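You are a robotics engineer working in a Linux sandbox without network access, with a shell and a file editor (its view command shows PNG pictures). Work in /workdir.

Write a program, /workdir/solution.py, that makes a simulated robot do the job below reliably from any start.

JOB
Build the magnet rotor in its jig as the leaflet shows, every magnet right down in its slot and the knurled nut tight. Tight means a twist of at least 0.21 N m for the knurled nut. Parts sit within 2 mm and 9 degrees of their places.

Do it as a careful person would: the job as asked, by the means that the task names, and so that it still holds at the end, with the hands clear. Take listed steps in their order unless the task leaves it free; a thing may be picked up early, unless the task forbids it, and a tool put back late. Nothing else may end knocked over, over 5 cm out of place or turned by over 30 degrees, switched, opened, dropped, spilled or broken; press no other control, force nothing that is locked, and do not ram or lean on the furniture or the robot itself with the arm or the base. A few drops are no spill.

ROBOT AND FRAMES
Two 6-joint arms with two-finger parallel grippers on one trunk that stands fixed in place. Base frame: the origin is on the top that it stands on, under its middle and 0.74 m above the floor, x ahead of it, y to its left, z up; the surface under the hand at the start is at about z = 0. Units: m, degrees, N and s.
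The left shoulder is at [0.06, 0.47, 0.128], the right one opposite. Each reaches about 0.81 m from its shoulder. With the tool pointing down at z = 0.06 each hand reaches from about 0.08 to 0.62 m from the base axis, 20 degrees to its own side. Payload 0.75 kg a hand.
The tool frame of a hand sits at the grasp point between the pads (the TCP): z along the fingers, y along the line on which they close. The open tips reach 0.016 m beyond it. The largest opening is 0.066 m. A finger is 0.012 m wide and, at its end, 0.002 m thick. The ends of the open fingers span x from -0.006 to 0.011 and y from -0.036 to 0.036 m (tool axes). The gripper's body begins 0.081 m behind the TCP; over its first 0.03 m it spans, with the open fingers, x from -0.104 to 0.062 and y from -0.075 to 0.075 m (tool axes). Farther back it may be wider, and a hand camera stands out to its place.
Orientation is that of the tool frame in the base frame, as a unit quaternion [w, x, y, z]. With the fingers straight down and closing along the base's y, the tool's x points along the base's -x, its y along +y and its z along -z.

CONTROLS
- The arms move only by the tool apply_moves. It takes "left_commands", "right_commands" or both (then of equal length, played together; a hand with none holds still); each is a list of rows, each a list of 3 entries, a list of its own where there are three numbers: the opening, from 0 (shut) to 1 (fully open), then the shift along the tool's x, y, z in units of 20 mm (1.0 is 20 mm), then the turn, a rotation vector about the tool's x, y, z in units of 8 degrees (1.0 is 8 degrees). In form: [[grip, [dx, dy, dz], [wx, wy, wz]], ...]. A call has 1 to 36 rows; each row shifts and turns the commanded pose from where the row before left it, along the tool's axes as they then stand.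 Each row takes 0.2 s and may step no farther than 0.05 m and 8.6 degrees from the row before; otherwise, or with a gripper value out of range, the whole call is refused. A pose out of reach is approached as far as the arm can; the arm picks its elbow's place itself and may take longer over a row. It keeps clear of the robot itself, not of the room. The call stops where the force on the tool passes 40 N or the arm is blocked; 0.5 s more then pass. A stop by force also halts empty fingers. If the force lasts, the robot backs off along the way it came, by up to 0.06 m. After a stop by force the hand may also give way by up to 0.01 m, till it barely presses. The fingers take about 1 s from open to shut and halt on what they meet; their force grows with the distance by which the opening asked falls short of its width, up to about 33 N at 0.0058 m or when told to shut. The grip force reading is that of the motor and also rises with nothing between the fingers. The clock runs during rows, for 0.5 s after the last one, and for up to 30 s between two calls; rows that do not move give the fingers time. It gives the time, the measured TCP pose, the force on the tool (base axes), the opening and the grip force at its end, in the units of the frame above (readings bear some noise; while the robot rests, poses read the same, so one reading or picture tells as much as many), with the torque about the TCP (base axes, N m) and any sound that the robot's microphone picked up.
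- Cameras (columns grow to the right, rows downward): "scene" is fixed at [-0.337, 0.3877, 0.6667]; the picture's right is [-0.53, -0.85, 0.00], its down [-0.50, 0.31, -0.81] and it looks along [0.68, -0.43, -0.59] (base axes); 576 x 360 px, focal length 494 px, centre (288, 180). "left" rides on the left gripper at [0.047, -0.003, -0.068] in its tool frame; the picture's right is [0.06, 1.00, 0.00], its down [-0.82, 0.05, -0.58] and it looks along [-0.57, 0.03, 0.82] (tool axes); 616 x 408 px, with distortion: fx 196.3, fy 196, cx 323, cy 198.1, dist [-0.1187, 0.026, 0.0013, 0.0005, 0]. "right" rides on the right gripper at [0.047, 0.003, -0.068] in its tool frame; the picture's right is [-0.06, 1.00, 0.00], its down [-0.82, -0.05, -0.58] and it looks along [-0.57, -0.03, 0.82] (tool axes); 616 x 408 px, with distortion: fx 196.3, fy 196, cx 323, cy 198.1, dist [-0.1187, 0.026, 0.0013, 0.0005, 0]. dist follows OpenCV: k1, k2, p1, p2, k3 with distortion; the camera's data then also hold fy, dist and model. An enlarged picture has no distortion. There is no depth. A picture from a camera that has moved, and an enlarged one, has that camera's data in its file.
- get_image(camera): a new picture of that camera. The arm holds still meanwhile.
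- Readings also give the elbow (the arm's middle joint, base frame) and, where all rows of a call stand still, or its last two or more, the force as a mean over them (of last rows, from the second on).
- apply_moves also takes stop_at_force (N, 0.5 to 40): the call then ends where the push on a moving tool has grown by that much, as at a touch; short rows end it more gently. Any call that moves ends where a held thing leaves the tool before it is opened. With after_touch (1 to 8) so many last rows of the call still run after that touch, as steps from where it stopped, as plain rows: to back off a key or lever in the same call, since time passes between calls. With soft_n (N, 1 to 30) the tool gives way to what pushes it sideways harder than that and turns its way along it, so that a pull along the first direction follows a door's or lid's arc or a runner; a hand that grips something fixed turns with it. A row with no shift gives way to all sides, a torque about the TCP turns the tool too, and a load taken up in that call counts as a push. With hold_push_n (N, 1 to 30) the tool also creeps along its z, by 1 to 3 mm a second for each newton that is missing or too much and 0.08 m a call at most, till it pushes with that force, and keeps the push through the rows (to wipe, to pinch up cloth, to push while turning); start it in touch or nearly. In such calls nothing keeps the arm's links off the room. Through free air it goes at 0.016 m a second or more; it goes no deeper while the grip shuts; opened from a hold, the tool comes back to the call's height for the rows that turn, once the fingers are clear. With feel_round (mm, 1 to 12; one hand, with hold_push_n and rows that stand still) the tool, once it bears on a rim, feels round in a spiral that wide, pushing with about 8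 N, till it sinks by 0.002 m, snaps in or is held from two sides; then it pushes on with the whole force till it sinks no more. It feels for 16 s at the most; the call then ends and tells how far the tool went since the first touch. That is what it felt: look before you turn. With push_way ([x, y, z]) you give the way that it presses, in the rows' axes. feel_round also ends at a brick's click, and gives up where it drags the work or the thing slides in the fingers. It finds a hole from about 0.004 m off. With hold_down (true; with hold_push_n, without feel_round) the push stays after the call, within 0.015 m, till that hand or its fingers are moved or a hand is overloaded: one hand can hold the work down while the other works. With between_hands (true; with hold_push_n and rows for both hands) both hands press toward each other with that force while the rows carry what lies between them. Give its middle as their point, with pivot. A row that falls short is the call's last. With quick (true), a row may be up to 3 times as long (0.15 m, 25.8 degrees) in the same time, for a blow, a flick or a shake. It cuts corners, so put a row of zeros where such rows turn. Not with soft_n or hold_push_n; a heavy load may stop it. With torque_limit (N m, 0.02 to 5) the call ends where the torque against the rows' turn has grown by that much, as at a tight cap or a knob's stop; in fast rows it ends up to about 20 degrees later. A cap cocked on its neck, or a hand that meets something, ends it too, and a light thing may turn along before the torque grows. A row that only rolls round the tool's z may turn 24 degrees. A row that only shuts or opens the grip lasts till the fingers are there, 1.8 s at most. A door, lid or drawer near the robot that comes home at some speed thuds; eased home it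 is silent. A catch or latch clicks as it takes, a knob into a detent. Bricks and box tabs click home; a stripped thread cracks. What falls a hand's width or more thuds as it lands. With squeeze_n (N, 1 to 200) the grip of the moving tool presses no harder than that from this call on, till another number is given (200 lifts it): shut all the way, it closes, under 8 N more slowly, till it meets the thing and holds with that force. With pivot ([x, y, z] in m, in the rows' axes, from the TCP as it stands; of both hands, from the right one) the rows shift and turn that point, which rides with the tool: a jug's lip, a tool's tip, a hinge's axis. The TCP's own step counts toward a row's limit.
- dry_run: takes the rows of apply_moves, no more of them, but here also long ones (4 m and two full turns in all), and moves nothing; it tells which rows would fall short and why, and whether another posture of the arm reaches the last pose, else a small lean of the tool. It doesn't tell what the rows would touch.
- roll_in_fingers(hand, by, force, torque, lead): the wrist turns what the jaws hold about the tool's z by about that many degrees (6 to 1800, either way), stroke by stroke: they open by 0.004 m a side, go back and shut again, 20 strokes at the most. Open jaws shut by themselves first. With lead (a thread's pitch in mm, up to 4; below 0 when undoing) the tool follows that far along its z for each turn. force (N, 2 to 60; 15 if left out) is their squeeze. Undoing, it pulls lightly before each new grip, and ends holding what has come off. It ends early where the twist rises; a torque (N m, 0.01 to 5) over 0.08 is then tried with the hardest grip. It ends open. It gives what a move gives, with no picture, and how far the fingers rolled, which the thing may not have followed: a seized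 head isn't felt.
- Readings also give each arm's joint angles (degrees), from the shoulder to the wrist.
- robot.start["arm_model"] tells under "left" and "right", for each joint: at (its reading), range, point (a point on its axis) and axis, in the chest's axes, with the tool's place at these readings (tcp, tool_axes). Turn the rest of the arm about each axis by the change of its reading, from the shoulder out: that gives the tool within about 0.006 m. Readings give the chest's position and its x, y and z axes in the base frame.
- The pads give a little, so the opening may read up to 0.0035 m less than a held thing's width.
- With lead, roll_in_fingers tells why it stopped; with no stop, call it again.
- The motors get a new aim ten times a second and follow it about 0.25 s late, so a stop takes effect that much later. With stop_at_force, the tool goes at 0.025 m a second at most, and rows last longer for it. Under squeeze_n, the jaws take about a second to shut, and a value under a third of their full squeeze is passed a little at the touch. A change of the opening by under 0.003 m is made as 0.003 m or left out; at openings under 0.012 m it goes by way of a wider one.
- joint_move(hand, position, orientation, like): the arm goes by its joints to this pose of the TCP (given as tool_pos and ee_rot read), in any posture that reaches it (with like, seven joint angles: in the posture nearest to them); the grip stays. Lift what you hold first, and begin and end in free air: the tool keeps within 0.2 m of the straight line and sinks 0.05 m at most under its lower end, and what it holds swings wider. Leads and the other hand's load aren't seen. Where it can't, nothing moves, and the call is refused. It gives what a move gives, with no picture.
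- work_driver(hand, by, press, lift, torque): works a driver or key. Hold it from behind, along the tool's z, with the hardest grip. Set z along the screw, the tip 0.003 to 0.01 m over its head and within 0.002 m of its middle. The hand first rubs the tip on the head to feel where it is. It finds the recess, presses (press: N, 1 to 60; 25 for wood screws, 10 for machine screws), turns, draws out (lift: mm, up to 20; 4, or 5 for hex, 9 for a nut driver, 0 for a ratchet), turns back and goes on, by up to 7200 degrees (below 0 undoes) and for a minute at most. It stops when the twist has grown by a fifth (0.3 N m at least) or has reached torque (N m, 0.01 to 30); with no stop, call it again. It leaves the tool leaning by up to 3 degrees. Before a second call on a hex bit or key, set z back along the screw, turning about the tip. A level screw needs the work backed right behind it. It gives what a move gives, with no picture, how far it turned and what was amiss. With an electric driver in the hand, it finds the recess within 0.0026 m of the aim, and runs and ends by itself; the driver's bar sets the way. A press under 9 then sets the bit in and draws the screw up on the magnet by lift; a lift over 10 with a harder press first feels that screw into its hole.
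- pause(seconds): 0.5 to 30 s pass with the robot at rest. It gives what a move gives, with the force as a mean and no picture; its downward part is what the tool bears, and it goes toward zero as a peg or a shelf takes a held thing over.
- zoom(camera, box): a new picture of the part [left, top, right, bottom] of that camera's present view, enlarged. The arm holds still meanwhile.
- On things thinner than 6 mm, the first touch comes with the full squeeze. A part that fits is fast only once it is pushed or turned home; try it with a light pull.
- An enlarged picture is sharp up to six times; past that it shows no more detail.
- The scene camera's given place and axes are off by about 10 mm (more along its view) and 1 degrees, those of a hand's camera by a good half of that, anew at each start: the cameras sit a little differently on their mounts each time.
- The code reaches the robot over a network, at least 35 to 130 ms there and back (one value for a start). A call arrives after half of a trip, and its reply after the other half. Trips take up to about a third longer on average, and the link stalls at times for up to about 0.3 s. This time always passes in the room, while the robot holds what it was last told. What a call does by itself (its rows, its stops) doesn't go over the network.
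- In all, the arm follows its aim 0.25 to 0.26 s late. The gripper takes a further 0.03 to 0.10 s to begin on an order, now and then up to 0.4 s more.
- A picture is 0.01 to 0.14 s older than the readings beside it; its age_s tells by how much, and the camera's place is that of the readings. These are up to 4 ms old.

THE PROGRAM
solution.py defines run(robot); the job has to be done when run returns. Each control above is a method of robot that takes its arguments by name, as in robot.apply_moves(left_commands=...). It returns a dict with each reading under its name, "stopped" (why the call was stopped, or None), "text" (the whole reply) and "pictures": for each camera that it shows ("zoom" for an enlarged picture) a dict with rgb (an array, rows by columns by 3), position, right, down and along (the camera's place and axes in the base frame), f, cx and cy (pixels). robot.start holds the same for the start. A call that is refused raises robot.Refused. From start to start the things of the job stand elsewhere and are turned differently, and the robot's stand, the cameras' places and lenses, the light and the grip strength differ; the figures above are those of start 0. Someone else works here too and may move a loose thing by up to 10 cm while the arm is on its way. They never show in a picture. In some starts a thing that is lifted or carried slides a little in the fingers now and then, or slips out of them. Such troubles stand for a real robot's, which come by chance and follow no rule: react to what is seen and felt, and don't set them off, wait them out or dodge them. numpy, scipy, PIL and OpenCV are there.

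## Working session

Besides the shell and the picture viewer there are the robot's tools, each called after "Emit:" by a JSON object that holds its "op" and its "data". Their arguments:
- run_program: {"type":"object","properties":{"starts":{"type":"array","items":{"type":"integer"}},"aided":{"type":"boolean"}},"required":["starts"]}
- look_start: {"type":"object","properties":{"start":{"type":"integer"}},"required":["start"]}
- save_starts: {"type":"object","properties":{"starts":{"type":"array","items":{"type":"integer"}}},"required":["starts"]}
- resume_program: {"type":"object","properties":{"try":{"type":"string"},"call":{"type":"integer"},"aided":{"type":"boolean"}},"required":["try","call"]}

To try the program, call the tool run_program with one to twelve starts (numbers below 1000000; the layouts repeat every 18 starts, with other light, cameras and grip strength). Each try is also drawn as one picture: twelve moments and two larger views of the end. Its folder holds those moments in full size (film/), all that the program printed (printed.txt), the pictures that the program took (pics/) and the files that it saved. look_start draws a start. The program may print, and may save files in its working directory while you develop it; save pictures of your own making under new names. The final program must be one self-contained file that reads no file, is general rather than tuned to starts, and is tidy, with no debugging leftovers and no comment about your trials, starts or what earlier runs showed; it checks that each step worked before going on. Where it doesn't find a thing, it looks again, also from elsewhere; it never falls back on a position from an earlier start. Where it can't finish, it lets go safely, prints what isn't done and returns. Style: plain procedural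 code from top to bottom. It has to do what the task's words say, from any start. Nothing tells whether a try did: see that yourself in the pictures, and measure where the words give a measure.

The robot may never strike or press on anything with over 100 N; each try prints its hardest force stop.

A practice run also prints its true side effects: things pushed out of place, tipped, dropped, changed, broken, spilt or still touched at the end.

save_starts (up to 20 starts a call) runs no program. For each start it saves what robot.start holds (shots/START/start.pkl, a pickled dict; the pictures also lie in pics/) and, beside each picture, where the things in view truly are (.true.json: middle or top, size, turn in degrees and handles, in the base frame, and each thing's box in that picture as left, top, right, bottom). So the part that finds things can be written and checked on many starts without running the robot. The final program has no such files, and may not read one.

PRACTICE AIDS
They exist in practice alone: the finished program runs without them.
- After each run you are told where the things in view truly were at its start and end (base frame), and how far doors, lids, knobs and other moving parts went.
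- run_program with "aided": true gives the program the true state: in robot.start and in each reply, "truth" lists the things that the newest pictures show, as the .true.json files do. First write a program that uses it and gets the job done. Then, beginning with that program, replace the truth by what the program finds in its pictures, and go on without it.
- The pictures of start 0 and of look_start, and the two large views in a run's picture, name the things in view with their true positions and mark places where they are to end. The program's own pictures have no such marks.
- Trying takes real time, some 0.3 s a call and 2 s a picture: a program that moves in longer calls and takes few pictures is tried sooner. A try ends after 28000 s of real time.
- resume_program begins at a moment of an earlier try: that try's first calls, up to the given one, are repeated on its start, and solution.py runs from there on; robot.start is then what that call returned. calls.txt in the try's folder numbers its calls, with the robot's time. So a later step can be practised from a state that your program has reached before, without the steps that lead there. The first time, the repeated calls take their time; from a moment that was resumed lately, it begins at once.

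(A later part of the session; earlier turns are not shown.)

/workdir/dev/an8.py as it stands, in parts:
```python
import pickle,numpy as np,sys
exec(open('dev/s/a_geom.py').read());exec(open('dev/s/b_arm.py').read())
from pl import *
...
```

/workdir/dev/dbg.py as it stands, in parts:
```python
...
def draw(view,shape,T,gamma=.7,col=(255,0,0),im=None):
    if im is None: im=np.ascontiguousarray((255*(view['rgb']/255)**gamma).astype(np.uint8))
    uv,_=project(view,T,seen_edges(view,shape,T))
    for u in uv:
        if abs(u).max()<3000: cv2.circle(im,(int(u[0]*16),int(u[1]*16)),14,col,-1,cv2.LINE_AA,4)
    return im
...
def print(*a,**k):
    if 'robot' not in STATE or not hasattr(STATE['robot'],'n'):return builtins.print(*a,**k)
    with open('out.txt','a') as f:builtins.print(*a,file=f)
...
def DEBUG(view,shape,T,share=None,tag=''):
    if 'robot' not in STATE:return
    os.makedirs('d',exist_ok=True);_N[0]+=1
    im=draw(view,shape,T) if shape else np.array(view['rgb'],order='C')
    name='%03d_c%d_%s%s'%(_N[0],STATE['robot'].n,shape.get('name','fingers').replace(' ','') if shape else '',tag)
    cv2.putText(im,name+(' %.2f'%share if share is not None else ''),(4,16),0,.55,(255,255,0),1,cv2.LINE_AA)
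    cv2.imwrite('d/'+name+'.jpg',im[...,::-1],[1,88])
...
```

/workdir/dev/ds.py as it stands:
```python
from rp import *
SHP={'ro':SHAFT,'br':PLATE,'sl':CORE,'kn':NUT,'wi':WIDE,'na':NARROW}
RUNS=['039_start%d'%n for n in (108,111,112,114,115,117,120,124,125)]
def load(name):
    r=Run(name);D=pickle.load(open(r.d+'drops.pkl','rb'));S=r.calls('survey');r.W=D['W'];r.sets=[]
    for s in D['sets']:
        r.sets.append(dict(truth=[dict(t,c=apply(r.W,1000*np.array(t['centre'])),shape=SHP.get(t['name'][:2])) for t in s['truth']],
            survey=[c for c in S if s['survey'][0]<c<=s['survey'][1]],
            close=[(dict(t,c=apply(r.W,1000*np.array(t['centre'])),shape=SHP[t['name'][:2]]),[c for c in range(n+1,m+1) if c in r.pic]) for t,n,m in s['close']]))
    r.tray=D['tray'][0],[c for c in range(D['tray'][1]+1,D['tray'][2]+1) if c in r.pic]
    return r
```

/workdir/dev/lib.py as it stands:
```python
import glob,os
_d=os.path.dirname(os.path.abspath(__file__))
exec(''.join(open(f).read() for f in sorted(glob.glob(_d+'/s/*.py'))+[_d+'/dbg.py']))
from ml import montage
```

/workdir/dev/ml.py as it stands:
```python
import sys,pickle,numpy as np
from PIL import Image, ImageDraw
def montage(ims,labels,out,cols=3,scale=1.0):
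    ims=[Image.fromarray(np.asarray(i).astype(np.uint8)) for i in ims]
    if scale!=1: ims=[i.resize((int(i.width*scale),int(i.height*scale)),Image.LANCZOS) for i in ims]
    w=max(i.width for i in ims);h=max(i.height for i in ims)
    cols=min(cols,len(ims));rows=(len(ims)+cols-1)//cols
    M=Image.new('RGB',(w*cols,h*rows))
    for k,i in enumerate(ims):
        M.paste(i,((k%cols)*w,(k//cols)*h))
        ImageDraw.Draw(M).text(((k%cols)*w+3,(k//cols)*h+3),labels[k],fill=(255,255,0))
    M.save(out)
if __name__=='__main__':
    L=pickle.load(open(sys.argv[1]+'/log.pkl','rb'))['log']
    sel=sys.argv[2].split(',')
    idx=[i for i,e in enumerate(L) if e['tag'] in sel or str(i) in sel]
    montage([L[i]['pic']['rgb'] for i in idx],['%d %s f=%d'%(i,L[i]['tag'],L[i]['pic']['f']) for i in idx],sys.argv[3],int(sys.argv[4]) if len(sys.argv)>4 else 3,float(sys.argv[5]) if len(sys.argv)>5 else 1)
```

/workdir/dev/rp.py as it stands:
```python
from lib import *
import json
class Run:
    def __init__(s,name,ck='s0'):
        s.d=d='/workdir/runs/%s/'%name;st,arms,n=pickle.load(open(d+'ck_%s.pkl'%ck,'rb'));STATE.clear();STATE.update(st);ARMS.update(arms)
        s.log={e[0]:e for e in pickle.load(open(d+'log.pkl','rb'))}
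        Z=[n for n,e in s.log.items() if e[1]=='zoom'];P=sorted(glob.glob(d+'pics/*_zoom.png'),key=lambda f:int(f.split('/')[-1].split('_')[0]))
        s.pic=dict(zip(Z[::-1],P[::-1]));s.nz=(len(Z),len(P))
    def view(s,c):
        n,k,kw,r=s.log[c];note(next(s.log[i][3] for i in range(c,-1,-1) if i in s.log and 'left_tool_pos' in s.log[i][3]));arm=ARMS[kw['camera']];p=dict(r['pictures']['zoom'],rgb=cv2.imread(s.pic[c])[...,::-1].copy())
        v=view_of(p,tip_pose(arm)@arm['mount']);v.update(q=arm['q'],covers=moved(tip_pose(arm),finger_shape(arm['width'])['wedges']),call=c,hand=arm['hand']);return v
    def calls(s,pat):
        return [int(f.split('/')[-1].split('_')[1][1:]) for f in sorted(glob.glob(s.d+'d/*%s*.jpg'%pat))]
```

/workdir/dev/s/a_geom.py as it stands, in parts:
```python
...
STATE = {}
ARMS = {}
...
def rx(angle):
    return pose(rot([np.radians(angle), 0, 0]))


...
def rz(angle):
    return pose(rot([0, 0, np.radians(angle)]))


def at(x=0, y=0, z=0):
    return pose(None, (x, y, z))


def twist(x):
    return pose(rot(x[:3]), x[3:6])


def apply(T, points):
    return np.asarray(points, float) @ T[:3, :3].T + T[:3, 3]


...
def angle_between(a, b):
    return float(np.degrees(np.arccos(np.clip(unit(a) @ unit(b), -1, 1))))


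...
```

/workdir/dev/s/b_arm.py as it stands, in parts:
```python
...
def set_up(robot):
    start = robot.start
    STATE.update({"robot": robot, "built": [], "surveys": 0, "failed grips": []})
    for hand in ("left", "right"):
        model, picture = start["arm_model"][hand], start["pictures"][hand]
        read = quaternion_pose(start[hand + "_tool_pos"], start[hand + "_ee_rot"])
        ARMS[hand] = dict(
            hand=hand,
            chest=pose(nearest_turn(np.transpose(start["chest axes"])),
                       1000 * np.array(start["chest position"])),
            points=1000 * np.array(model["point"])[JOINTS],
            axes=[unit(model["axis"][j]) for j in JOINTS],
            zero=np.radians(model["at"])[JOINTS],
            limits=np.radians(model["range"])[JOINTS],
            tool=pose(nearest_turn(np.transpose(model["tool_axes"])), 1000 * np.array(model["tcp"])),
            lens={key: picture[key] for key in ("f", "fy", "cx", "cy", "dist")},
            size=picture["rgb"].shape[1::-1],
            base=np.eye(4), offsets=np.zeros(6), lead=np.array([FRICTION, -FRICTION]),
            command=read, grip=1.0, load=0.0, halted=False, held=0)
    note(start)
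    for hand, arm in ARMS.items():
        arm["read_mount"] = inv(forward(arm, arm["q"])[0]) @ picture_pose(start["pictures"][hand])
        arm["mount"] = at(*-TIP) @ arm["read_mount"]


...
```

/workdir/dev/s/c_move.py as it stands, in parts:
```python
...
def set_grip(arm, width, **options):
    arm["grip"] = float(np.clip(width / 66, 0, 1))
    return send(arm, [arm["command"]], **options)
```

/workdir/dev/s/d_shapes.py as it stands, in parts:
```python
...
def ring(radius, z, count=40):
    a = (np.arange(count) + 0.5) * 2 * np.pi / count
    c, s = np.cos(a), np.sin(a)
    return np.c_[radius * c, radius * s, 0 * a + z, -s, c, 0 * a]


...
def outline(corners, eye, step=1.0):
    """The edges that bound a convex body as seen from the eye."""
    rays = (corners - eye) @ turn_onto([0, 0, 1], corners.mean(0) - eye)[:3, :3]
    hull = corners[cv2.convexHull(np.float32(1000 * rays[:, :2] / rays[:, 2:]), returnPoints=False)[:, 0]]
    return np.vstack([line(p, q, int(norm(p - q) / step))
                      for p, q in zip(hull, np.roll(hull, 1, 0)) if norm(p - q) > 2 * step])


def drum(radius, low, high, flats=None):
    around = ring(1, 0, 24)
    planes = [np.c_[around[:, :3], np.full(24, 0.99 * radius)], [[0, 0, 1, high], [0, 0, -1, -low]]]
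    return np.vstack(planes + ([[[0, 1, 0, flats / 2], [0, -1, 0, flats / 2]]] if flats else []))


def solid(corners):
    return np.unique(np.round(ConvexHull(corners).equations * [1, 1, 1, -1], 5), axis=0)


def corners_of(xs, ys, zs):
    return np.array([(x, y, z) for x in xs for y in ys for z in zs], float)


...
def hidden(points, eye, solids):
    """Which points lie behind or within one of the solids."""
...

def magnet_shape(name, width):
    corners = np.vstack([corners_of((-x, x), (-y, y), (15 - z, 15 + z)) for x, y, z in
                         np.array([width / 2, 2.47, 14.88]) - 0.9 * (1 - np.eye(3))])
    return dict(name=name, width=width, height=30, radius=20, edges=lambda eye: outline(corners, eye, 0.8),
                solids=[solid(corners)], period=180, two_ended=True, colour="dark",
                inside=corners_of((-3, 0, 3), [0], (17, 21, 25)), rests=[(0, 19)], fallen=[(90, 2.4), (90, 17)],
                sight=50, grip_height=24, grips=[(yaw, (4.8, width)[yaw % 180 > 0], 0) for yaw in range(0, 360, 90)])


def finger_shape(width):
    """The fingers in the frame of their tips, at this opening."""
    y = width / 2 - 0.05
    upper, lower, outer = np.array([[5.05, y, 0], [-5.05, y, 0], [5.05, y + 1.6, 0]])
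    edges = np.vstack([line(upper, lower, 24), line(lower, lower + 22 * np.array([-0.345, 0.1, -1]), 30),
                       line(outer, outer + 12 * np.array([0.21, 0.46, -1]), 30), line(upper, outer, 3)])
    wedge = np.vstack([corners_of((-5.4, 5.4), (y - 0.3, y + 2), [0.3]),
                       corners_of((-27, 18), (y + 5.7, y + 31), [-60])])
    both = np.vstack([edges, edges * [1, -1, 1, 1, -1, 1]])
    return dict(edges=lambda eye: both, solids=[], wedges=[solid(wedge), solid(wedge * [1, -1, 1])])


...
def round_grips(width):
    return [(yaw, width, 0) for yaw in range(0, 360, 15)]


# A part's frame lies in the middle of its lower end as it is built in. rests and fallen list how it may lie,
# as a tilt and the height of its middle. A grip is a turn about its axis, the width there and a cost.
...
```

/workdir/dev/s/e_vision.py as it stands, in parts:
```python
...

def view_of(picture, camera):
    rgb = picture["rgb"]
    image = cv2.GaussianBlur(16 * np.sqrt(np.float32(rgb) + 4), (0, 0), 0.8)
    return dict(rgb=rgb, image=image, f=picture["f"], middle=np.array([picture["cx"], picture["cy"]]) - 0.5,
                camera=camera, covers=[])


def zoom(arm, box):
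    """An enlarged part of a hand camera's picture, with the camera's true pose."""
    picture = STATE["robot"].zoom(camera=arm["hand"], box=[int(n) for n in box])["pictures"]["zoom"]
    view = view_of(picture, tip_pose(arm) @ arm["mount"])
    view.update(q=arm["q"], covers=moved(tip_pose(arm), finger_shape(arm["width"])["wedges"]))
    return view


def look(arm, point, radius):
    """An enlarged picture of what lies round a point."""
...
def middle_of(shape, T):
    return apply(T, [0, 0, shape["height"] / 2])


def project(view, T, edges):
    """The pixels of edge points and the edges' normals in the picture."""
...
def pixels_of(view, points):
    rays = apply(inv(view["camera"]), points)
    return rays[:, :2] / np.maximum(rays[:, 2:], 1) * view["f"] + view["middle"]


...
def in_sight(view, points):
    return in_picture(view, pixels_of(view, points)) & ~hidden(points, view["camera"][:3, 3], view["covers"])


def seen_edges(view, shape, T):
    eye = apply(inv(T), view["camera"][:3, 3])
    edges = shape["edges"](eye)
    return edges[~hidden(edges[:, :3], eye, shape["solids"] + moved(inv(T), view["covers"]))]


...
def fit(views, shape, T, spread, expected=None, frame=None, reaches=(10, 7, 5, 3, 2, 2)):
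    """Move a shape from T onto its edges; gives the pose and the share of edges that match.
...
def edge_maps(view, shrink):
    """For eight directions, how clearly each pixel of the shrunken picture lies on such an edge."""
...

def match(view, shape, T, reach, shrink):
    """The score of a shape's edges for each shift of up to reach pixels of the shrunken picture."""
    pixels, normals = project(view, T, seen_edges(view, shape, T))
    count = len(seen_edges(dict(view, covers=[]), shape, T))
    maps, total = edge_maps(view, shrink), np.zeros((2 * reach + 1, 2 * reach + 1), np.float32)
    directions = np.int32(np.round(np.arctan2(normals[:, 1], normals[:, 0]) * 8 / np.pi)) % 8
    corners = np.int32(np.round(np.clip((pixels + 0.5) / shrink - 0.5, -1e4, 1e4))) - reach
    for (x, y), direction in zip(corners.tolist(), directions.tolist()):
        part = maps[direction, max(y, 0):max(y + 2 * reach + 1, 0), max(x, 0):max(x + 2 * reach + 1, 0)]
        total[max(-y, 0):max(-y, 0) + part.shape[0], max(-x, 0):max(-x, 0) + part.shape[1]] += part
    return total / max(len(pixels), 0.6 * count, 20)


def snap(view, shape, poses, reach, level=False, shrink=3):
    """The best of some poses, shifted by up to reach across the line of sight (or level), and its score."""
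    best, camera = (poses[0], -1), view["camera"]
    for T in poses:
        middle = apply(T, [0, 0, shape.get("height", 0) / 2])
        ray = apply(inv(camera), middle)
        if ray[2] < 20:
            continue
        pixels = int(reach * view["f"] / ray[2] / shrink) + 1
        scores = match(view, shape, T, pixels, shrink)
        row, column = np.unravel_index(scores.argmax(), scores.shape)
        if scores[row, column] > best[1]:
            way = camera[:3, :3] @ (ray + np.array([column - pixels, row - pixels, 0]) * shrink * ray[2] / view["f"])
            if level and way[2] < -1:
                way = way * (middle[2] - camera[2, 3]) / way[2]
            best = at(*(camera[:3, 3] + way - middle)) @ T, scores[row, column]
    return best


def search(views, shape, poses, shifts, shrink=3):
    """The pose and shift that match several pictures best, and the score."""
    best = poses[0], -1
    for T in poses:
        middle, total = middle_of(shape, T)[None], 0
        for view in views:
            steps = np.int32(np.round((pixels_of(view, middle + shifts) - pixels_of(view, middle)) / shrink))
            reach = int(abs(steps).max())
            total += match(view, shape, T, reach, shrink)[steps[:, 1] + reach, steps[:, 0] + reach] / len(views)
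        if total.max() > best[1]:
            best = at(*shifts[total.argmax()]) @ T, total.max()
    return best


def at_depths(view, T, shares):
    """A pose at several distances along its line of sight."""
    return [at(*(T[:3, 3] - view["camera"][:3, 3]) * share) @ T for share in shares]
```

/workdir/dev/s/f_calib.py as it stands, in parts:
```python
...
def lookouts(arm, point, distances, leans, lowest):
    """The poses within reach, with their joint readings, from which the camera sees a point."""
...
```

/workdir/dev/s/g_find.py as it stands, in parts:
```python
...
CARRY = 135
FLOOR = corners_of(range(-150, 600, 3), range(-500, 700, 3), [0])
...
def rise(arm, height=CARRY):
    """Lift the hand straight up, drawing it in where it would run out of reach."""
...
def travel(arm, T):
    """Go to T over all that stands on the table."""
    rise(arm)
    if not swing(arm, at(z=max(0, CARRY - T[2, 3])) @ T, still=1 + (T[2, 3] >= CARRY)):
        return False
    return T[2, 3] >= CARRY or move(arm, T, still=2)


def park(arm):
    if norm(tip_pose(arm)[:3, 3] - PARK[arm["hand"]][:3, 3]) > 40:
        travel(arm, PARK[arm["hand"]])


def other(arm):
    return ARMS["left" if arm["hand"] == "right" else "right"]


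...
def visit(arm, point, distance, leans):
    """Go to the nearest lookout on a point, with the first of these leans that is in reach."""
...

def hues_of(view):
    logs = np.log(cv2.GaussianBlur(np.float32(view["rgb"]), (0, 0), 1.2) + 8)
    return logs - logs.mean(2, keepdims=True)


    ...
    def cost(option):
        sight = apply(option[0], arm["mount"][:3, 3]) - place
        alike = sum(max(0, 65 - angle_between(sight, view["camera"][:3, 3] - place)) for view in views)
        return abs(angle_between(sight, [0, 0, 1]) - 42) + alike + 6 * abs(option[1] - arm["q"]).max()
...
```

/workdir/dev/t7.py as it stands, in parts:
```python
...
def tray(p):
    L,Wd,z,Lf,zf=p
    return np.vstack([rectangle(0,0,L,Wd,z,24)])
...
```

```bash
cd /workdir/dev; cp -r s s_v1; python - <<'E'
f='s/d_shapes.py';s=open(f).read()
a=s.index('def drum(');b=s.index('def solid(')
s=s[:a]+'''def drum(radius, low, high, flats=1e3):
    """The corners of an upright cylinder."""
    return np.vstack([ring(radius, z, 24)[:, :3] for z in (low, high)]).clip([-1e3, -flats / 2, -1e3], [1e3, flats / 2, 1e3])


'''+s[b:]
a=s.index('def magnet_shape(');b=s.index('def finger_shape(')
s=s[:a]+'''def part(name, body, **facts):
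    corners = np.vstack(body)
    return dict(dict(name=name, body=body, solids=[solid(lump) for lump in body], coloured=body, corners=corners,
                     height=round(corners[:, 2].max()), raised=0, sight=0), **facts)


def magnet_shape(name, width):
    corners = np.vstack([corners_of((-x, x), (-y, y), (15 - z, 15 + z)) for x, y, z in
                         np.array([width / 2, 2.47, 14.88]) - 0.9 * (1 - np.eye(3))])
    return part(name, [corners], width=width, radius=20, edges=lambda eye: outline(corners, eye, 0.8),
                period=180, two_ended=True, colour="dark", tilts=[0], fallen=[30, 60, 90], sight=50,
                grip_height=24, grips=[(yaw, (4.8, width)[yaw % 180 > 0], 0) for yaw in range(0, 360, 90)])


'''+s[b:]
a=s.index("# A part's frame lies")
s=s[:a]+'''# A part's frame lies in the middle of its lower end as it is built in. tilts and fallen list how it may lie.
# A grip is a turn about its axis, the width there and a cost.
JIG = dict(name="jig", height=28, radius=70, edges=jig_edges, solids=[solid(drum(21, 8, 28))])
SHAFT = part("shaft", [drum(7.03, 0, 20, 9.1), drum(11, 20, 26.55), drum(6.9, 26, 64.2, 10.67), drum(4.7, 64, 83.6)],
             radius=46, edges=shaft_edges, period=180, two_ended=False, tilts=[0], fallen=[96, 80],
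             colour="grey", coloured=[drum(11, 25, 26.55), drum(4.9, 64, 84)], sight=22, grip_height=45,
             grips=[(yaw, (10.7, 13.8)[yaw % 180 > 0], 4 * (yaw % 180 > 0)) for yaw in range(0, 360, 30)])
PLATE = part("plate", [drum(29, 0, 4)], radius=31, edges=plate_edges, solids=[], period=0, two_ended=True,
             colour="brass", tilts=[0], raised=16, fallen=[15, 30], grip_height=2, grips=round_grips(58))
CORE = part("core", [drum(29, 0, 30)], radius=34, edges=core_edges, period=180, two_ended=True,
            colour="grey", tilts=[0], fallen=[12, 90], grip_height=22, grips=round_grips(58))
NUT = part("nut", [drum(14.7, 6.6, 15.5), drum(9.9, 0.4, 7)], radius=18, edges=nut_edges, period=0, two_ended=False,
           colour="dark", tilts=[0, 20, 40, 60, 90, 130, 155, 180], fallen=[], grip_height=11, grips=round_grips(29.6))
WIDE = magnet_shape("wide magnet", 18.9)
NARROW = magnet_shape("narrow magnet", 12.9)
TRAY_SLOTS = [(shape, at(x, y, 4)) for shape, y in ((WIDE, 30), (NARROW, -30)) for x in (-66, -22, 22, 66)]
TRAY = part("tray", [apply(T, shape["corners"]).clip([-99, -99, 15]) for shape, T in TRAY_SLOTS], radius=90,
            edges=tray_edges, solids=[], period=360, colour="dark", tilts=[0], raised=15, fallen=[])
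'''
open(f,'w').write(s)

f='s/e_vision.py';s=open(f).read()
a=s.index('def view_of(');b=s.index('def zoom(')
s=s[:a]+'''def view_of(picture, camera):
    rgb = picture["rgb"]
    image = cv2.GaussianBlur(16 * np.sqrt(np.float32(rgb) + 4), (0, 0), 0.8)
    return dict(rgb=rgb, image=image, f=picture["f"], middle=np.array([picture["cx"], picture["cy"]]) - 0.5,
                camera=camera, covers=[])


'''+s[b:]
a=s.index('def match(');b=s.index('def snap(')
s=s[:a]+'''def colour_map(view, colour, shrink):
    """How well each pixel of the shrunken picture has a colour, from -0.5 to 0.5; 0 where it is covered."""
    if (colour, shrink) not in view:
        small = cv2.resize(np.float32(view["rgb"]), None, fx=1 / shrink, fy=1 / shrink, interpolation=cv2.INTER_AREA)
        red, green, blue = np.log(small + 8).transpose(2, 0, 1)
        greenness, warmth = green - (red + blue) / 2, red - blue
        if (greenness > 0.3).mean() > 0.03:
            warmth -= np.median(warmth[greenness > 0.3]) + 0.3
        table = np.minimum((greenness - 0.19) / 0.16, (0.15 - warmth) / 0.2)
        grey = np.minimum(-table, (0.14 - warmth) / 0.12)
        maps = dict(table=table, grey=grey, brass=(warmth - 0.55) / 0.3,
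                    dark=np.maximum(np.minimum(-table, (4.6 - green - np.maximum(warmth - 0.1, 0) * 4) / 0.4),
                                    (3.65 - green) / 0.3))
        pixels = (np.dstack(np.indices(green.shape)[::-1]).reshape(-1, 2) + 0.5) * shrink - 0.5
        rays = np.c_[(pixels - view["middle"]) / view["f"], np.ones(len(pixels))]
        covered = hidden(apply(view["camera"], 400 * rays), view["camera"][:3, 3], view["covers"][:2])
        view[colour, shrink] = np.float32(maps[colour].clip(-0.5, 0.5) * ~covered.reshape(green.shape))
    return view[colour, shrink]


def edge_match(view, shape, T, reach, shrink):
    """The score of a shape's edges for each shift of up to reach pixels of the shrunken picture."""
    pixels, normals = project(view, T, seen_edges(view, shape, T))
    count = len(seen_edges(dict(view, covers=[]), shape, T))
    maps, total = edge_maps(view, shrink), np.zeros((2 * reach + 1, 2 * reach + 1), np.float32)
    directions = np.int32(np.round(np.arctan2(normals[:, 1], normals[:, 0]) * 8 / np.pi)) % 8
    corners = np.int32(np.round(np.clip((pixels + 0.5) / shrink - 0.5, -1e4, 1e4))) - reach
    for (x, y), direction in zip(corners.tolist(), directions.tolist()):
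        piece = maps[direction, max(y, 0):max(y + 2 * reach + 1, 0), max(x, 0):max(x + 2 * reach + 1, 0)]
        total[max(-y, 0):max(-y, 0) + piece.shape[0], max(-x, 0):max(-x, 0) + piece.shape[1]] += piece
    return total / max(len(pixels), 0.6 * count, 20)


def colour_match(view, shape, T, reach, shrink):
    """Likewise, by how much more of a part's colour lies within its outline than in a band round it."""
    def outlines(lumps):
        return [((pixels_of(view, apply(T, lump)) + 0.5) / shrink - 0.5).clip(-300, 600) for lump in lumps]

    def filled(lumps):
        mask = np.zeros(size[::-1], np.uint8)
        for pixels in outlines(lumps):
            cv2.fillConvexPoly(mask, cv2.convexHull(np.int32(16 * (pixels - low))), 1, shift=4)
        return mask
    band = int(np.clip(3 * view["f"] / norm((T - view["camera"])[:3, 3]) / shrink, 2, 8))
    pixels = np.vstack(outlines(shape["body"]))
    low = np.int32(pixels.min(0)) - band - 1
    size = np.int32(pixels.max(0)) + band + 2 - low
    inside, whole = filled(shape["coloured"]), filled(shape["body"])
    around = cv2.dilate(whole, cv2.getStructuringElement(cv2.MORPH_ELLIPSE, (2 * band + 1,) * 2)) - whole
    rim = inside - cv2.erode(inside, np.ones((2 * band + 1,) * 2))
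    weights = (inside / (inside.sum() + 1) + rim / (rim.sum() + 1)) / 2 - around / (around.sum() + 1)
    piece = cv2.warpAffine(colour_map(view, shape["colour"], shrink), np.c_[np.eye(2), reach - low],
                           (size + 2 * reach).tolist(), flags=cv2.INTER_NEAREST)
    return cv2.matchTemplate(piece, np.float32(weights), cv2.TM_CCORR)


def match(view, shape, T, reach, shrink):
    """A shape's score by its edges and, where it has one, by its colour."""
    score = edge_match(view, shape, T, reach, shrink)
    return score + 0.6 * colour_match(view, shape, T, reach, shrink) if "colour" in shape else score


'''+s[b:]
a=s.index('def search(');b=s.index('def at_depths(')
s=s[:a]+'''def search(views, shape, poses, shifts, shrink=3, slack=0):
    """The pose and shift that match several pictures best, and the score; the pictures may disagree by slack pixels."""
    best = poses[0], -1
    for T in poses:
        middle, total = middle_of(shape, T)[None], 0
        for view in views:
            steps = np.int32(np.round((pixels_of(view, middle + shifts) - pixels_of(view, middle)) / shrink))
            reach = min(int(abs(steps).max()), 150)
            scores = match(view, shape, T, reach, shrink)
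            scores = 0.3 * scores + 0.7 * cv2.dilate(scores, np.ones((2 * slack + 1,) * 2))
            total += scores[tuple(np.clip(steps + reach, 0, 2 * reach).T[::-1])] / len(views)
        if total.max() > best[1]:
            best = at(*shifts[total.argmax()]) @ T, total.max()
    return best


'''+s[b:]
open(f,'w').write(s)
E
cat > t13.py <<'E'
from ds import *
r=load('039_start124');ims=[]
for name,si,ks in (('039_start124',1,(4,8,10,11)),('039_start112',1,(4,8,11,13))):
  r=load(name)
  for k in ks:
    v=r.view(r.sets[si]['survey'][k]);row=[cv2.resize(v['rgb'],None,fx=.5,fy=.5,interpolation=cv2.INTER_AREA)]
    for c in('grey','dark','brass'):
        m=np.uint8(255*(colour_map(v,c,2)+.5));row.append(cv2.resize(np.dstack([m]*3),row[0].shape[1::-1]))
    ims.append(cv2.resize(np.hstack(row),(800,133),interpolation=cv2.INTER_AREA))
cv2.imwrite('/workdir/m1.png',np.hstack([np.vstack(ims[:4]),np.vstack(ims[4:])])[...,::-1])
E
python t13.py && echo ok
```

```text
ok
```

View /workdir/m1.png

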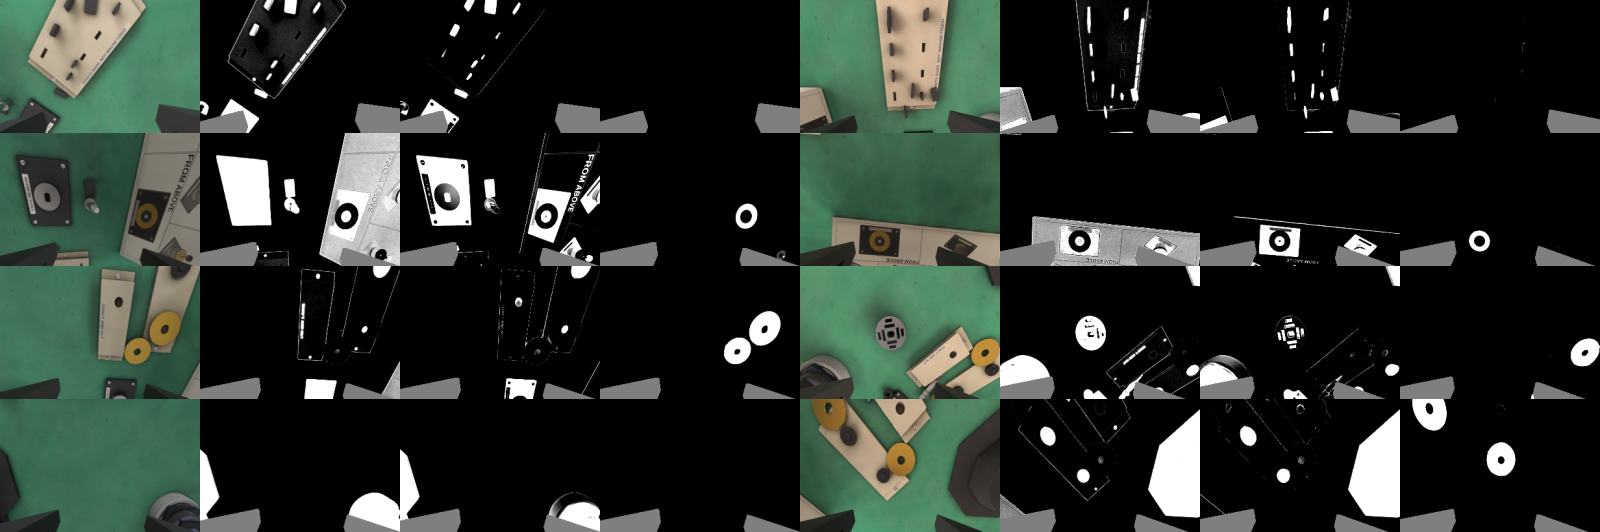

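```bash
cd /workdir/dev; python - <<'E'
f='s/g_find.py';s=open(f).read()
a=s.index('def hues_of(')
s=s[:a]+'''def shown(view, colour, points):
    """The colour map's values at those points that are in sight, and which these are."""
    seen = np.flatnonzero(in_sight(view, points))
    x, y = np.int32(pixels_of(view, points[seen]) / 3).T
    return colour_map(view, colour, 3)[y, x], seen


def mark_bare(views):
    """Note where these pictures show the bare table and where they show something else."""
    bare = np.zeros(len(FLOOR), bool)
    for view in views:
        values, seen = shown(view, "table", FLOOR)
        bare[seen] |= values > 0
        STATE["bare"][seen] = bare[seen]


def survey():
    """Picture the whole work area from above with both hand cameras, from other places each time."""
    views, aside = [], (0, -40, 40)[STATE["surveys"] % 3]
    for hand, rows in (("right", (-260, -100)), ("left", (60, 220, 380, 520))):
        arm = ARMS[hand]
        park(other(arm))
        rise(arm)
        set_grip(arm, 66)
        for i, y in enumerate(rows):
            for x in (90, 250, 410)[::(-1) ** i]:
                point = [x + aside / 2, y + aside, 0]
                if norm((point - apply(arm["chest"], arm["points"][0]))[:2]) > 120:
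                    if visit(arm, point, 320, (0, 15, 30, 45)):
                        views.append(look(arm, point, 130))
                        DEBUG(views[-1], None, None, tag="survey")
    STATE.update(views=views, surveys=STATE["surveys"] + 1)
    mark_bare(views)


def free_room(without=None, radius=0):
    """A function of points: how far each is from the nearest place where the table isn't bare."""
    bare = STATE["bare"] if without is None else STATE["bare"] | (norm((FLOOR - without)[:, :2], axis=1) < radius)
    bare = cv2.medianBlur(np.uint8(bare).reshape(250, 400), 3)
    room = 3 * cv2.distanceTransform(bare, cv2.DIST_L2, 3)
    return lambda points: room[tuple(np.clip(np.int32((points - FLOOR[0])[:, :2] / 3 + 0.5), 0, [249, 399]).T)]


def views_round(place, radius, distance=220, slope=42, count=2):
    """Pictures of a place from several sides."""
    arm, views = ARMS["left" if place[1] > -20 else "right"], []
    park(other(arm))
    options = lookouts(arm, place, [distance], (15, 30, 45), CARRY)

    def cost(option):
        sight = apply(option[0], arm["mount"][:3, 3]) - place
        alike = sum(max(0, 1.5 * slope - angle_between(sight, view["camera"][:3, 3] - place)) for view in views)
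        return abs(angle_between(sight, [0, 0, 1]) - slope) + alike + 6 * abs(option[1] - arm["q"]).max()
    while options and len(views) < count:
        if travel(arm, options.pop(int(np.argmin([cost(option) for option in options])))[0]):
            views.append(look(arm, place, radius))
    return views


def tilt_of(T):
    return angle_between(T[:3, 2], [0, 0, 1])


def leans(T):
    return 5 < tilt_of(T) < 175


def bottom_of(shape, T):
    return apply(T, shape["corners"])[:, 2].min()


def about_middle(shape, T, turn):
    return at(*middle_of(shape, T)) @ turn @ at(*-middle_of(shape, T)) @ T


def rest_poses(shape, fallen, step):
    """The ways in which a part may lie, with its middle over the origin."""
    poses, period = [], max(shape["period"], 1)
    for tilt in shape["tilts"] + shape["fallen"] * fallen:
        for yaw in range(0, 360 if tilt % 180 else period, step):
            for spin in range(0, period, max(45, 2 * step)) if tilt and "width" in shape else [0]:
                T = rz(yaw) @ rx(tilt) @ rz(spin) @ at(z=-shape["height"] / 2)
                poses.append(at(z=shape["raised"] * (not fallen) - bottom_of(shape, T)) @ T)
    return poses


def best_rest(views, shape, place, fallen, reach, step, shrink):
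    """The pose round a place that the pictures agree on best, and its score."""
    across = np.arange(-reach, reach + 1, 1.5)
    shifts = corners_of(across, across, np.arange(-3, 22 if fallen else 4, 1.5))
    found = [search(views, shape, [at(*place[:2]) @ rest], shifts, shrink, 1) for rest in rest_poses(shape, fallen, step)]
    return sorted(found, key=lambda one: 0.02 * leans(one[0]) - one[1])


def candidates(views, shape, fallen):
    """Where some pictures show things like this part, the likeliest first."""
    poses, hits, found = rest_poses(shape, fallen, 60 if shape is not TRAY else 15), [], []
    grid = corners_of(range(-40, 600, 44), range(-420, 680, 44), [middle_of(shape, poses[0])[2]])
    for view in views:
        busy = cv2.dilate(cv2.blur(colour_map(view, shape["colour"], 3), (3, 3)), np.ones((25, 25))) > 0.2
        near = grid[in_sight(view, grid)]
        for place, (x, y) in zip(near, np.int32(pixels_of(view, near) / 3)):
            if busy[y, x]:
                hits.append(snap(view, shape, [at(*place[:2]) @ rest for rest in poses], 24, True))
    places = []
    for T, _ in sorted(hits, key=lambda hit: -hit[1]):
        place = middle_of(shape, T)
        seeing = [view for view in views if in_sight(view, apply(T, shape["corners"])).mean() > 0.8]
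        if seeing and len(places) < 16 and all(norm((place - other)[:2]) > 12 for other in places):
            places.append(place)
            T, score = best_rest(seeing, shape, place, fallen, 14, 30 if shape is not TRAY else 10, 3)[0]
            found.append((T, score * len(seeing) / (len(seeing) + 0.2)))
    found = sorted((one for one in found if is_loose(shape, one[0])), key=lambda one: -one[1])
    say("candidates", shape["name"], *["%.2f(%d,%d,%d t%d)" % (s, *middle_of(shape, T), tilt_of(T)) for T, s in found[:5]])
    return found


def is_loose(shape, T):
    """Whether a pose lies within the work area and clear of the mast and of what is built."""
    place = middle_of(shape, T)
    return place[0] > -30 and norm(place[:2]) > 62 and not (STATE["built"] and norm((place - STATE["jig"][:3, 3])[:2]) < 22)


def identify(views, shape, place, fallen, reach):
    """Fit a part round a place to close pictures; gives its pose, its score and the share of edges that match."""
    found, nudges = [], corners_of(*[np.arange(-3, 3.1, 1.0)] * 3)
    for T, score in best_rest(views, shape, place, fallen, reach, 20 if shape is not TRAY else 4, 5)[:3]:
        for size in (10, 5):
            poses = [T] + [T @ rz(spin) for spin in range(0, shape["period"] * (shape in (SHAFT, CORE)), 2 * size)]
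            if leans(T):
                poses += [about_middle(shape, T, twist(np.r_[np.radians(turn), 0, 0, 0]))
                          for turn in corners_of(*[(-size, 0, size)] * 3)]
            else:
                poses += [T @ rz(spin) for spin in (-size, -size / 2, size / 2, size) if shape["period"]]
            T, score = search(views, shape, poses, nudges, 3, 1)
        found.append((score - 0.02 * leans(T), T))
    score, T = max(found, key=lambda one: one[0])
    views = [dict(view, camera=T @ inv(snap(view, shape, [T], 2, shrink=2)[0]) @ view["camera"]) for view in views]
    tilt = 6 if leans(T) else 0.03
    T, share = fit(views, shape, T, [tilt, tilt, 6, 1, 1, 1], frame=at(*middle_of(shape, T)), reaches=(5, 3, 2, 2))
    for view in views:
        DEBUG(view, shape, T, share)
    return T, score, share
'''
open(f,'w').write(s)
f='s/b_arm.py';s=open(f).read()
s=s.replace('''"failed grips": []})''','''"failed grips": [],
                  "bare": np.zeros(len(FLOOR), bool)})''')
open(f,'w').write(s)
E
sed -i 's/(shape in (SHAFT, CORE))/(shape["colour"] == "grey")/' s/g_find.py
cat > t14.py <<'E'
from ds import *
import sys
say=lambda *a:None
import lib;lib.say=say
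for name in RUNS[int(sys.argv[1])::2]:
    r=load(name)
    for si,s in enumerate(r.sets):
        for t,cs in s['close']:
            if len(sys.argv)>2 and t['name'][:2] not in sys.argv[2]:continue
            sh=t['shape'];vs=[r.view(c) for c in cs];t0=time.process_time()
            if not vs:continue
            T,sc,share=identify(vs,sh,t['c']+[5,-4,0],si==1,18)
            d=middle_of(sh,T)-t['c'];tt=t['tilt'];te=abs(tilt_of(T)-tt)
            if sh['two_ended']:te=min(te,abs(180-tilt_of(T)-tt))
            bad=norm(d)>4.5 or te>7
            print(name[9:],si,t['name'][:2],'t%3d z%2d'%(tt,t['c'][2]),'sc %.2f sh %.2f'%(sc,share),'d %.1f %.1f %.1f'%tuple(d),'te %d'%te,'%.0fs'%(time.process_time()-t0),'BAD' if bad else '',flush=True)
            if bad:cv2.imwrite('/tmp/bad_%s_%d_%d.png'%(name[9:],si,cs[0]),np.hstack([cv2.resize(draw(v,sh,T),(300,200),interpolation=cv2.INTER_AREA) for v in vs])[...,::-1])
E
rm -f /tmp/bad_*; export OMP_NUM_THREADS=1; timeout 570 python t14.py 0 > o1.txt 2>&1 & timeout 570 python t14.py 1 > o2.txt 2>&1; wait; cat o1.txt o2.txt | sort -k3,3 -k2,2 | awk '{printf "%s | ",$0; if(NR%2==0)print ""}'
```

```text
108 0 br t  0 z18 sc 1.25 sh 0.83 d 0.7 0.0 -1.6 te 0 0s  | 108 0 br t  0 z18 sc 1.26 sh 0.85 d 0.5 -0.9 -1.3 te 0 0s  | 
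111 0 br t  0 z17 sc 1.25 sh 0.82 d 0.5 -0.9 -1.1 te 0 0s  | 111 0 br t  0 z17 sc 1.27 sh 0.88 d 2.1 0.3 -0.9 te 0 0s  | 
112 0 br t  0 z18 sc 1.26 sh 0.75 d 1.1 -0.9 -1.8 te 0 0s  | 112 0 br t  0 z18 sc 1.27 sh 0.91 d -0.5 -0.1 -1.1 te 0 0s  | 
114 0 br t  0 z17 sc 1.28 sh 0.76 d 0.5 -0.2 -0.5 te 0 0s  | 114 0 br t  0 z17 sc 1.28 sh 0.93 d 0.6 0.5 -1.3 te 0 0s  | 
115 0 br t  0 z17 sc 1.27 sh 0.90 d 0.3 0.5 -1.1 te 0 0s  | 115 0 br t  0 z17 sc 1.29 sh 0.86 d 1.5 0.5 -0.7 te 0 0s  | 
117 0 br t  0 z18 sc 1.26 sh 0.81 d 2.6 0.0 -0.8 te 0 0s  | 117 0 br t  0 z18 sc 1.26 sh 0.88 d 2.1 -0.4 -1.4 te 0 0s  | 
120 0 br t  0 z17 sc 1.24 sh 0.90 d 0.2 0.0 -0.9 te 0 0s  | 120 0 br t  0 z17 sc 1.27 sh 0.93 d 0.6 0.3 -1.4 te 0 0s  | 
124 0 br t  0 z18 sc 1.26 sh 0.89 d 2.1 -1.0 -1.7 te 0 0s  | 124 0 br t  0 z18 sc 1.27 sh 0.65 d 3.1 0.5 -2.7 te 0 0s  | 
125 0 br t  0 z17 sc 1.27 sh 0.90 d 0.3 -1.1 -1.2 te 0 0s  | 125 0 br t  0 z17 sc 1.28 sh 0.77 d 0.5 -0.5 -0.3 te 0 0s  | 
108 1 br t 21 z18 sc 1.24 sh 0.82 d -0.3 -0.6 -1.6 te 0 1s  | 112 1 br t  8 z 6 sc 1.07 sh 0.84 d -0.3 0.2 -1.3 te 0 1s  | 
112 1 br t  9 z 6 sc 1.19 sh 0.86 d 0.3 0.6 -1.7 te 0 0s  | 114 1 br t 21 z17 sc 1.24 sh 0.88 d -0.1 -0.0 -0.8 te 0 1s  | 
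115 1 br t 14 z 8 sc 1.26 sh 0.78 d 1.3 1.4 -2.6 te 0 1s  | 117 1 br t 21 z18 sc 1.25 sh 0.86 d 2.6 -0.8 -1.4 te 0 1s  | 
124 1 br t  8 z 6 sc 0.99 sh 0.66 d 0.5 -1.0 -1.1 te 0 1s  | 125 1 br t 16 z 9 sc 1.21 sh 0.82 d 0.6 -0.6 -1.7 te 0 1s  | 
108 0 kn t180 z 8 sc 1.07 sh 0.49 d 0.5 -0.1 -0.8 te 0 1s  | 111 0 kn t  0 z 7 sc 1.18 sh 0.80 d 0.8 -0.5 -0.7 te 0 1s  | 
112 0 kn t 35 z12 sc 0.88 sh 0.69 d 0.2 -0.6 -0.3 te 1 1s  | 114 0 kn t 90 z14 sc 0.96 sh 0.66 d 1.1 0.4 -2.0 te 1 1s  | 
115 0 kn t 23 z10 sc 0.95 sh 0.54 d 0.5 0.9 -1.9 te 1 1s  | 117 0 kn t  0 z 8 sc 1.16 sh 0.74 d 1.3 1.5 -2.3 te 0 1s  | 
120 0 kn t180 z 7 sc 1.07 sh 0.58 d 0.7 0.6 -0.4 te 0 1s  | 124 0 kn t  0 z 8 sc 1.25 sh 0.60 d 2.2 1.7 -3.3 te 1 1s  | 
125 0 kn t  0 z 7 sc 1.14 sh 0.52 d 0.0 -0.2 -1.5 te 2 1s  | 108 1 kn t180 z 8 sc 1.10 sh 0.52 d 0.6 -0.7 -1.6 te 0 1s  | 
111 1 kn t  0 z15 sc 0.79 sh 0.67 d -0.2 -0.3 -1.8 te 0 1s  | 112 1 kn t 35 z12 sc 0.82 sh 0.61 d -0.5 0.2 -0.6 te 0 1s  | 
114 1 kn t 90 z14 sc 1.02 sh 0.56 d 1.4 0.3 -2.0 te 1 1s  | 115 1 kn t  0 z 7 sc 0.92 sh 0.69 d 0.6 0.6 -1.7 te 0 1s  | 
117 1 kn t 90 z15 sc 0.99 sh 0.59 d 1.9 3.0 -3.8 te 1 2s BAD | 124 1 kn t  0 z 8 sc 1.20 sh 0.57 d 0.4 0.4 -3.1 te 0 1s  | 
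125 1 kn t  0 z 7 sc 1.16 sh 0.65 d -0.9 -0.3 1.0 te 2 1s  | 108 1 na t 90 z11 sc 0.86 sh 0.61 d 0.5 -27.0 4.3 te 22 1s BAD | 
108 1 na t 90 z17 sc 1.21 sh 0.76 d 0.4 0.6 -1.1 te 0 1s  | 111 1 na t 77 z 5 sc 0.99 sh 0.90 d 0.7 0.5 0.2 te 4 1s  | 
111 1 na t 90 z20 sc 1.13 sh 0.97 d 1.5 -0.4 -3.0 te 0 1s  | 112 1 na t 90 z17 sc 1.26 sh 0.80 d -1.1 -0.0 -1.1 te 0 2s  | 
112 1 na t 90 z21 sc 1.33 sh 1.00 d -0.8 0.7 -2.4 te 0 1s  | 114 1 na t 90 z 6 sc 1.15 sh 0.90 d 1.4 1.6 -3.9 te 0 1s  | 
114 1 na t 90 z16 sc 1.29 sh 0.94 d -1.2 0.6 -1.1 te 0 1s  | 115 1 na t 80 z 4 sc 1.18 sh 0.98 d 0.2 -0.0 -1.1 te 0 2s  | 
115 1 na t 90 z20 sc 1.32 sh 0.82 d 0.4 1.4 -1.4 te 0 2s  | 117 1 na t 90 z11 sc 0.68 sh 0.37 d -0.1 5.2 6.0 te 23 2s BAD | 
117 1 na t 90 z17 sc 1.35 sh 0.81 d 0.3 0.6 -1.2 te 0 2s  | 124 1 na t  1 z29 sc 1.30 sh 0.94 d 0.6 0.5 -0.6 te 0 1s  | 
124 1 na t 90 z 3 sc 1.18 sh 0.79 d 1.1 0.5 -1.5 te 0 2s  | 125 1 na t 90 z 8 sc 1.16 sh 0.90 d 0.3 -2.0 -1.0 te 2 2s  | 
125 1 na t 90 z16 sc 1.29 sh 0.68 d -0.0 1.6 -4.1 te 0 2s  | 108 0 ro t  0 z42 sc 0.92 sh 0.79 d 0.6 0.4 0.3 te 0 1s  | 
111 0 ro t  0 z41 sc 0.86 sh 0.68 d -0.5 -1.3 -0.9 te 0 1s  | 112 0 ro t  0 z42 sc 0.82 sh 0.51 d -1.3 -1.0 0.7 te 0 1s  | 
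114 0 ro t  0 z41 sc 0.92 sh 0.79 d 0.4 -0.4 -0.4 te 0 1s  | 115 0 ro t  0 z41 sc 0.85 sh 0.84 d 0.5 0.3 0.6 te 0 1s  | 
117 0 ro t  0 z42 sc 0.92 sh 0.83 d -0.2 0.4 -0.5 te 0 1s  | 120 0 ro t  0 z41 sc 0.74 sh 0.66 d 0.4 0.6 -1.5 te 0 1s  | 
124 0 ro t  0 z42 sc 0.82 sh 0.76 d -0.6 -0.3 -1.3 te 0 1s  | 125 0 ro t  0 z41 sc 0.80 sh 0.77 d 0.5 0.5 -1.9 te 0 1s  | 
108 1 ro t 96 z 9 sc 0.71 sh 0.55 d -1.8 1.2 -1.8 te 0 2s  | 111 1 ro t 96 z 8 sc 0.71 sh 0.73 d 0.7 0.1 -3.3 te 0 2s  | 
112 1 ro t 96 z 9 sc 0.56 sh 0.48 d -1.7 -0.0 2.3 te 2 2s  | 114 1 ro t 96 z 8 sc 0.70 sh 0.69 d 1.0 -0.3 -0.6 te 0 2s  | 
115 1 ro t 90 z10 sc 0.67 sh 0.84 d -0.1 0.7 -1.2 te 0 2s  | 117 1 ro t 96 z 9 sc 0.65 sh 0.35 d 3.0 4.1 5.4 te 6 2s BAD | 
124 1 ro t  0 z42 sc 0.85 sh 0.60 d -0.9 -0.4 0.6 te 0 1s  | 125 1 ro t 96 z 8 sc 0.71 sh 0.65 d 1.0 0.2 -0.6 te 2 2s  | 
108 0 sl t  0 z15 sc 0.97 sh 0.72 d -0.9 -1.1 0.0 te 0 1s  | 111 0 sl t  0 z14 sc 0.95 sh 0.86 d 0.6 0.9 -1.4 te 0 1s  | 
112 0 sl t  0 z15 sc 0.97 sh 0.91 d -0.4 -0.4 -1.8 te 0 1s  | 114 0 sl t  0 z14 sc 0.97 sh 0.95 d 0.7 0.4 -1.4 te 0 1s  | 
115 0 sl t  0 z14 sc 0.87 sh 0.88 d 0.9 -0.2 1.1 te 0 1s  | 117 0 sl t  0 z15 sc 0.98 sh 0.75 d 2.8 0.2 -2.1 te 0 1s  | 
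120 0 sl t  0 z14 sc 0.95 sh 0.91 d -0.0 -0.6 -1.3 te 0 1s  | 124 0 sl t  0 z15 sc 0.91 sh 0.60 d 3.7 2.0 -1.3 te 0 1s  | 
125 0 sl t  0 z14 sc 0.94 sh 0.89 d 1.1 -1.0 -0.2 te 0 1s  | 108 1 sl t  0 z15 sc 0.96 sh 0.94 d -1.1 0.6 -0.6 te 0 1s  | 
111 1 sl t  0 z14 sc 0.94 sh 0.89 d 1.2 0.5 -0.5 te 0 1s  | 112 1 sl t180 z15 sc 0.95 sh 0.92 d 0.3 0.1 -1.3 te 0 1s  | 
114 1 sl t  0 z14 sc 0.95 sh 0.89 d 0.9 0.0 -1.3 te 0 1s  | 115 1 sl t  0 z14 sc 0.94 sh 0.78 d 2.4 -1.3 -0.0 te 0 1s  | 
117 1 sl t  9 z19 sc 0.89 sh 0.88 d -0.6 -0.1 -1.5 te 0 2s  | 124 1 sl t  0 z15 sc 0.92 sh 0.76 d 3.7 1.2 -0.4 te 0 1s  | 
125 1 sl t  0 z14 sc 0.94 sh 0.85 d 1.3 -1.0 -1.5 te 0 1s  | 108 1 wi t 90 z17 sc 1.13 sh 0.90 d 0.3 0.2 -1.9 te 0 1s  | 
108 1 wi t113 z14 sc 0.98 sh 0.79 d 0.7 -0.4 -1.2 te 0 1s  | 111 1 wi t 81 z 4 sc 1.02 sh 0.69 d 1.9 -1.0 -3.9 te 1 1s  | 
112 1 wi t 51 z21 sc 1.13 sh 0.78 d -1.5 0.6 -0.3 te 0 2s  | 112 1 wi t 57 z16 sc 1.17 sh 0.96 d 0.3 -0.7 -1.5 te 0 1s  | 
114 1 wi t  0 z14 sc 1.24 sh 0.84 d 0.4 0.0 -2.0 te 0 1s  | 115 1 wi t 67 z 7 sc 0.93 sh 0.74 d 0.2 -0.1 -2.9 te 0 2s  | 
117 1 wi t 90 z17 sc 1.29 sh 0.96 d 1.0 -1.1 -1.8 te 0 2s  | 124 1 wi t 90 z 3 sc 1.10 sh 0.80 d 0.9 -1.2 -1.5 te 1 2s  | 
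124 1 wi t 90 z17 sc 1.30 sh 0.98 d 1.9 1.4 -0.7 te 0 2s  | 125 1 wi t 90 z 9 sc 1.22 sh 1.00 d 0.7 -0.5 -2.1 te 0 2s  | 
125 1 wi t 90 z16 sc 1.27 sh 0.93 d -0.6 0.6 -1.8 te 0 2s  | 
```

```bash
cd /workdir/dev; cat > t15.py <<'E'
from ds import *
import sys
import lib;lib.say=lambda *a:None
for name in RUNS[int(sys.argv[1])::2]:
    r=load(name)
    for si,s in enumerate(r.sets):
        if not s['truth']:continue
        vs=[r.view(c) for c in s['survey']];o=[]
        for sh in (SHAFT,PLATE,CORE,NUT)+((WIDE,NARROW) if si else (TRAY,)):
            if len(sys.argv)>2 and sh['name'] not in sys.argv[2]:continue
            t0=time.process_time();F=candidates(vs,sh,si==1)
            tr=[t['c'] for t in s['truth'] if t['shape'] is sh] if sh is not TRAY else [middle_of(TRAY,r.tray[0])]
            kin=[t['c'] for t in s['truth'] if 'magnet' in t['name']] if 'magnet' in sh['name'] else tr
            if not tr:continue
            best=[max([sc for T,sc in F if norm((middle_of(sh,T)-c)[:2])<13],default=0) for c in tr]
            fl=[(sc,middle_of(sh,T)) for T,sc in F if all(norm((middle_of(sh,T)-c)[:2])>22 for c in kin)]
            o.append('%s %s/%.2f%s %.0fs'%(sh['name'][:2],','.join('%.2f'%b for b in best),fl[0][0] if fl else 0,'(%d,%d)'%tuple(fl[0][1][:2]) if fl and fl[0][0]>min(best) else '',time.process_time()-t0))
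        print(name[9:],si,' | '.join(o),flush=True)
E
export OMP_NUM_THREADS=1; timeout 570 python t15.py 0 > o1.txt 2>&1 & timeout 570 python t15.py 1 > o2.txt 2>&1; wait; cat o1.txt o2.txt | sort -k2,2
```

```text
108 0 sh 0.87/0.42 4s | pl 1.16,1.14/0.81 0s | co 0.80/0.30 3s | nu 0.94/0.81 19s | tr 0.98/0.72 36s
111 0 sh 0.77/0.47 3s | pl 1.11,1.15/0.72 0s | co 0.83/0.31 3s | nu 0.95/0.78 16s | tr 1.00/0.79 29s
112 0 sh 0.87/0.47 3s | pl 1.13,1.07/0.37 0s | co 0.83/0.29 3s | nu 0.81/0.53 17s | tr 0.85/0.67 37s
114 0 sh 0.74/0.59 3s | pl 1.14,1.06/0.46 0s | co 0.91/0.31 3s | nu 0.53/0.54(546,62) 17s | tr 0.88/0.62 35s
115 0 sh 0.90/0.46 4s | pl 1.15,1.13/0.67 0s | co 0.77/0.30 4s | nu 0.88/0.62 17s | tr 0.00/0.67(259,-131) 36s
117 0 sh 0.70/0.42 3s | pl 1.18,1.16/0.65 0s | co 0.82/0.28 3s | nu 0.99/0.64 20s | tr 0.00/0.72(305,-131) 33s
120 0 sh 0.68/0.40 3s | pl 1.12,1.16/0.39 0s | co 0.72/0.32 3s | nu 0.98/0.52 23s | tr 0.00/0.64(259,-134) 38s
124 0 sh 0.83/0.47 3s | pl 1.18,1.14/0.38 0s | co 0.85/0.28 3s | nu 1.00/0.64 17s | tr 0.00/0.52(313,-218) 34s
108 1 sh 0.41/0.51(250,60) 16s | pl 1.15,1.15/0.83 2s | co 0.90/0.54 15s | nu 0.91/0.75 17s | wi 0.00,0.96,0.91,0.83/0.83(540,-153) 16s | na 0.00,0.00,0.98,0.95/0.81(283,49) 18s
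111 1 sh 0.48/0.48(240,87) 13s | pl 1.14,1.11/0.87 1s | co 0.87/0.59 13s | nu 0.76/0.82(527,20) 18s | wi 0.70,0.91,0.97,0.97/0.79(519,20) 16s | na 0.00,0.00,1.02,0.98/0.88(272,101) 16s
112 1 sh 0.00/0.51(154,33) 18s | pl 1.11,0.99/0.72 2s | co 0.93/0.71 17s | nu 0.84/0.93(250,220) 23s | wi 0.00,0.00,0.00,0.77/0.82(248,307) 18s | na 0.00,0.81,0.81,0.89/0.88(185,49) 20s
114 1 sh 0.00/0.56(259,42) 15s | pl 1.15,1.10/0.81 2s | co 0.89/0.57 15s | nu 0.75/0.72 23s | wi 0.86,1.02,0.87,0.89/0.74 18s | na 0.76,0.73,0.89,0.88/0.77(575,-108) 16s
115 1 sh 0.00/0.55(198,64) 18s | pl 1.21,1.10/0.51 2s | co 0.80/0.61 18s | nu 0.84/0.91(296,309) 22s | wi 0.63,0.87,0.93,0.86/0.79(563,-54) 21s | na 0.94,0.00,0.83,0.95/0.89(562,-56) 18s
117 1 sh 0.62/0.49 13s | pl 1.07,1.14/0.82 2s | co 0.61/0.54 17s | nu 0.61/0.74(428,31) 22s | wi 0.90,0.97,0.87,0.91/0.92(563,169) 21s | na 0.80,0.00,1.01,0.90/0.86(565,169) 21s
```

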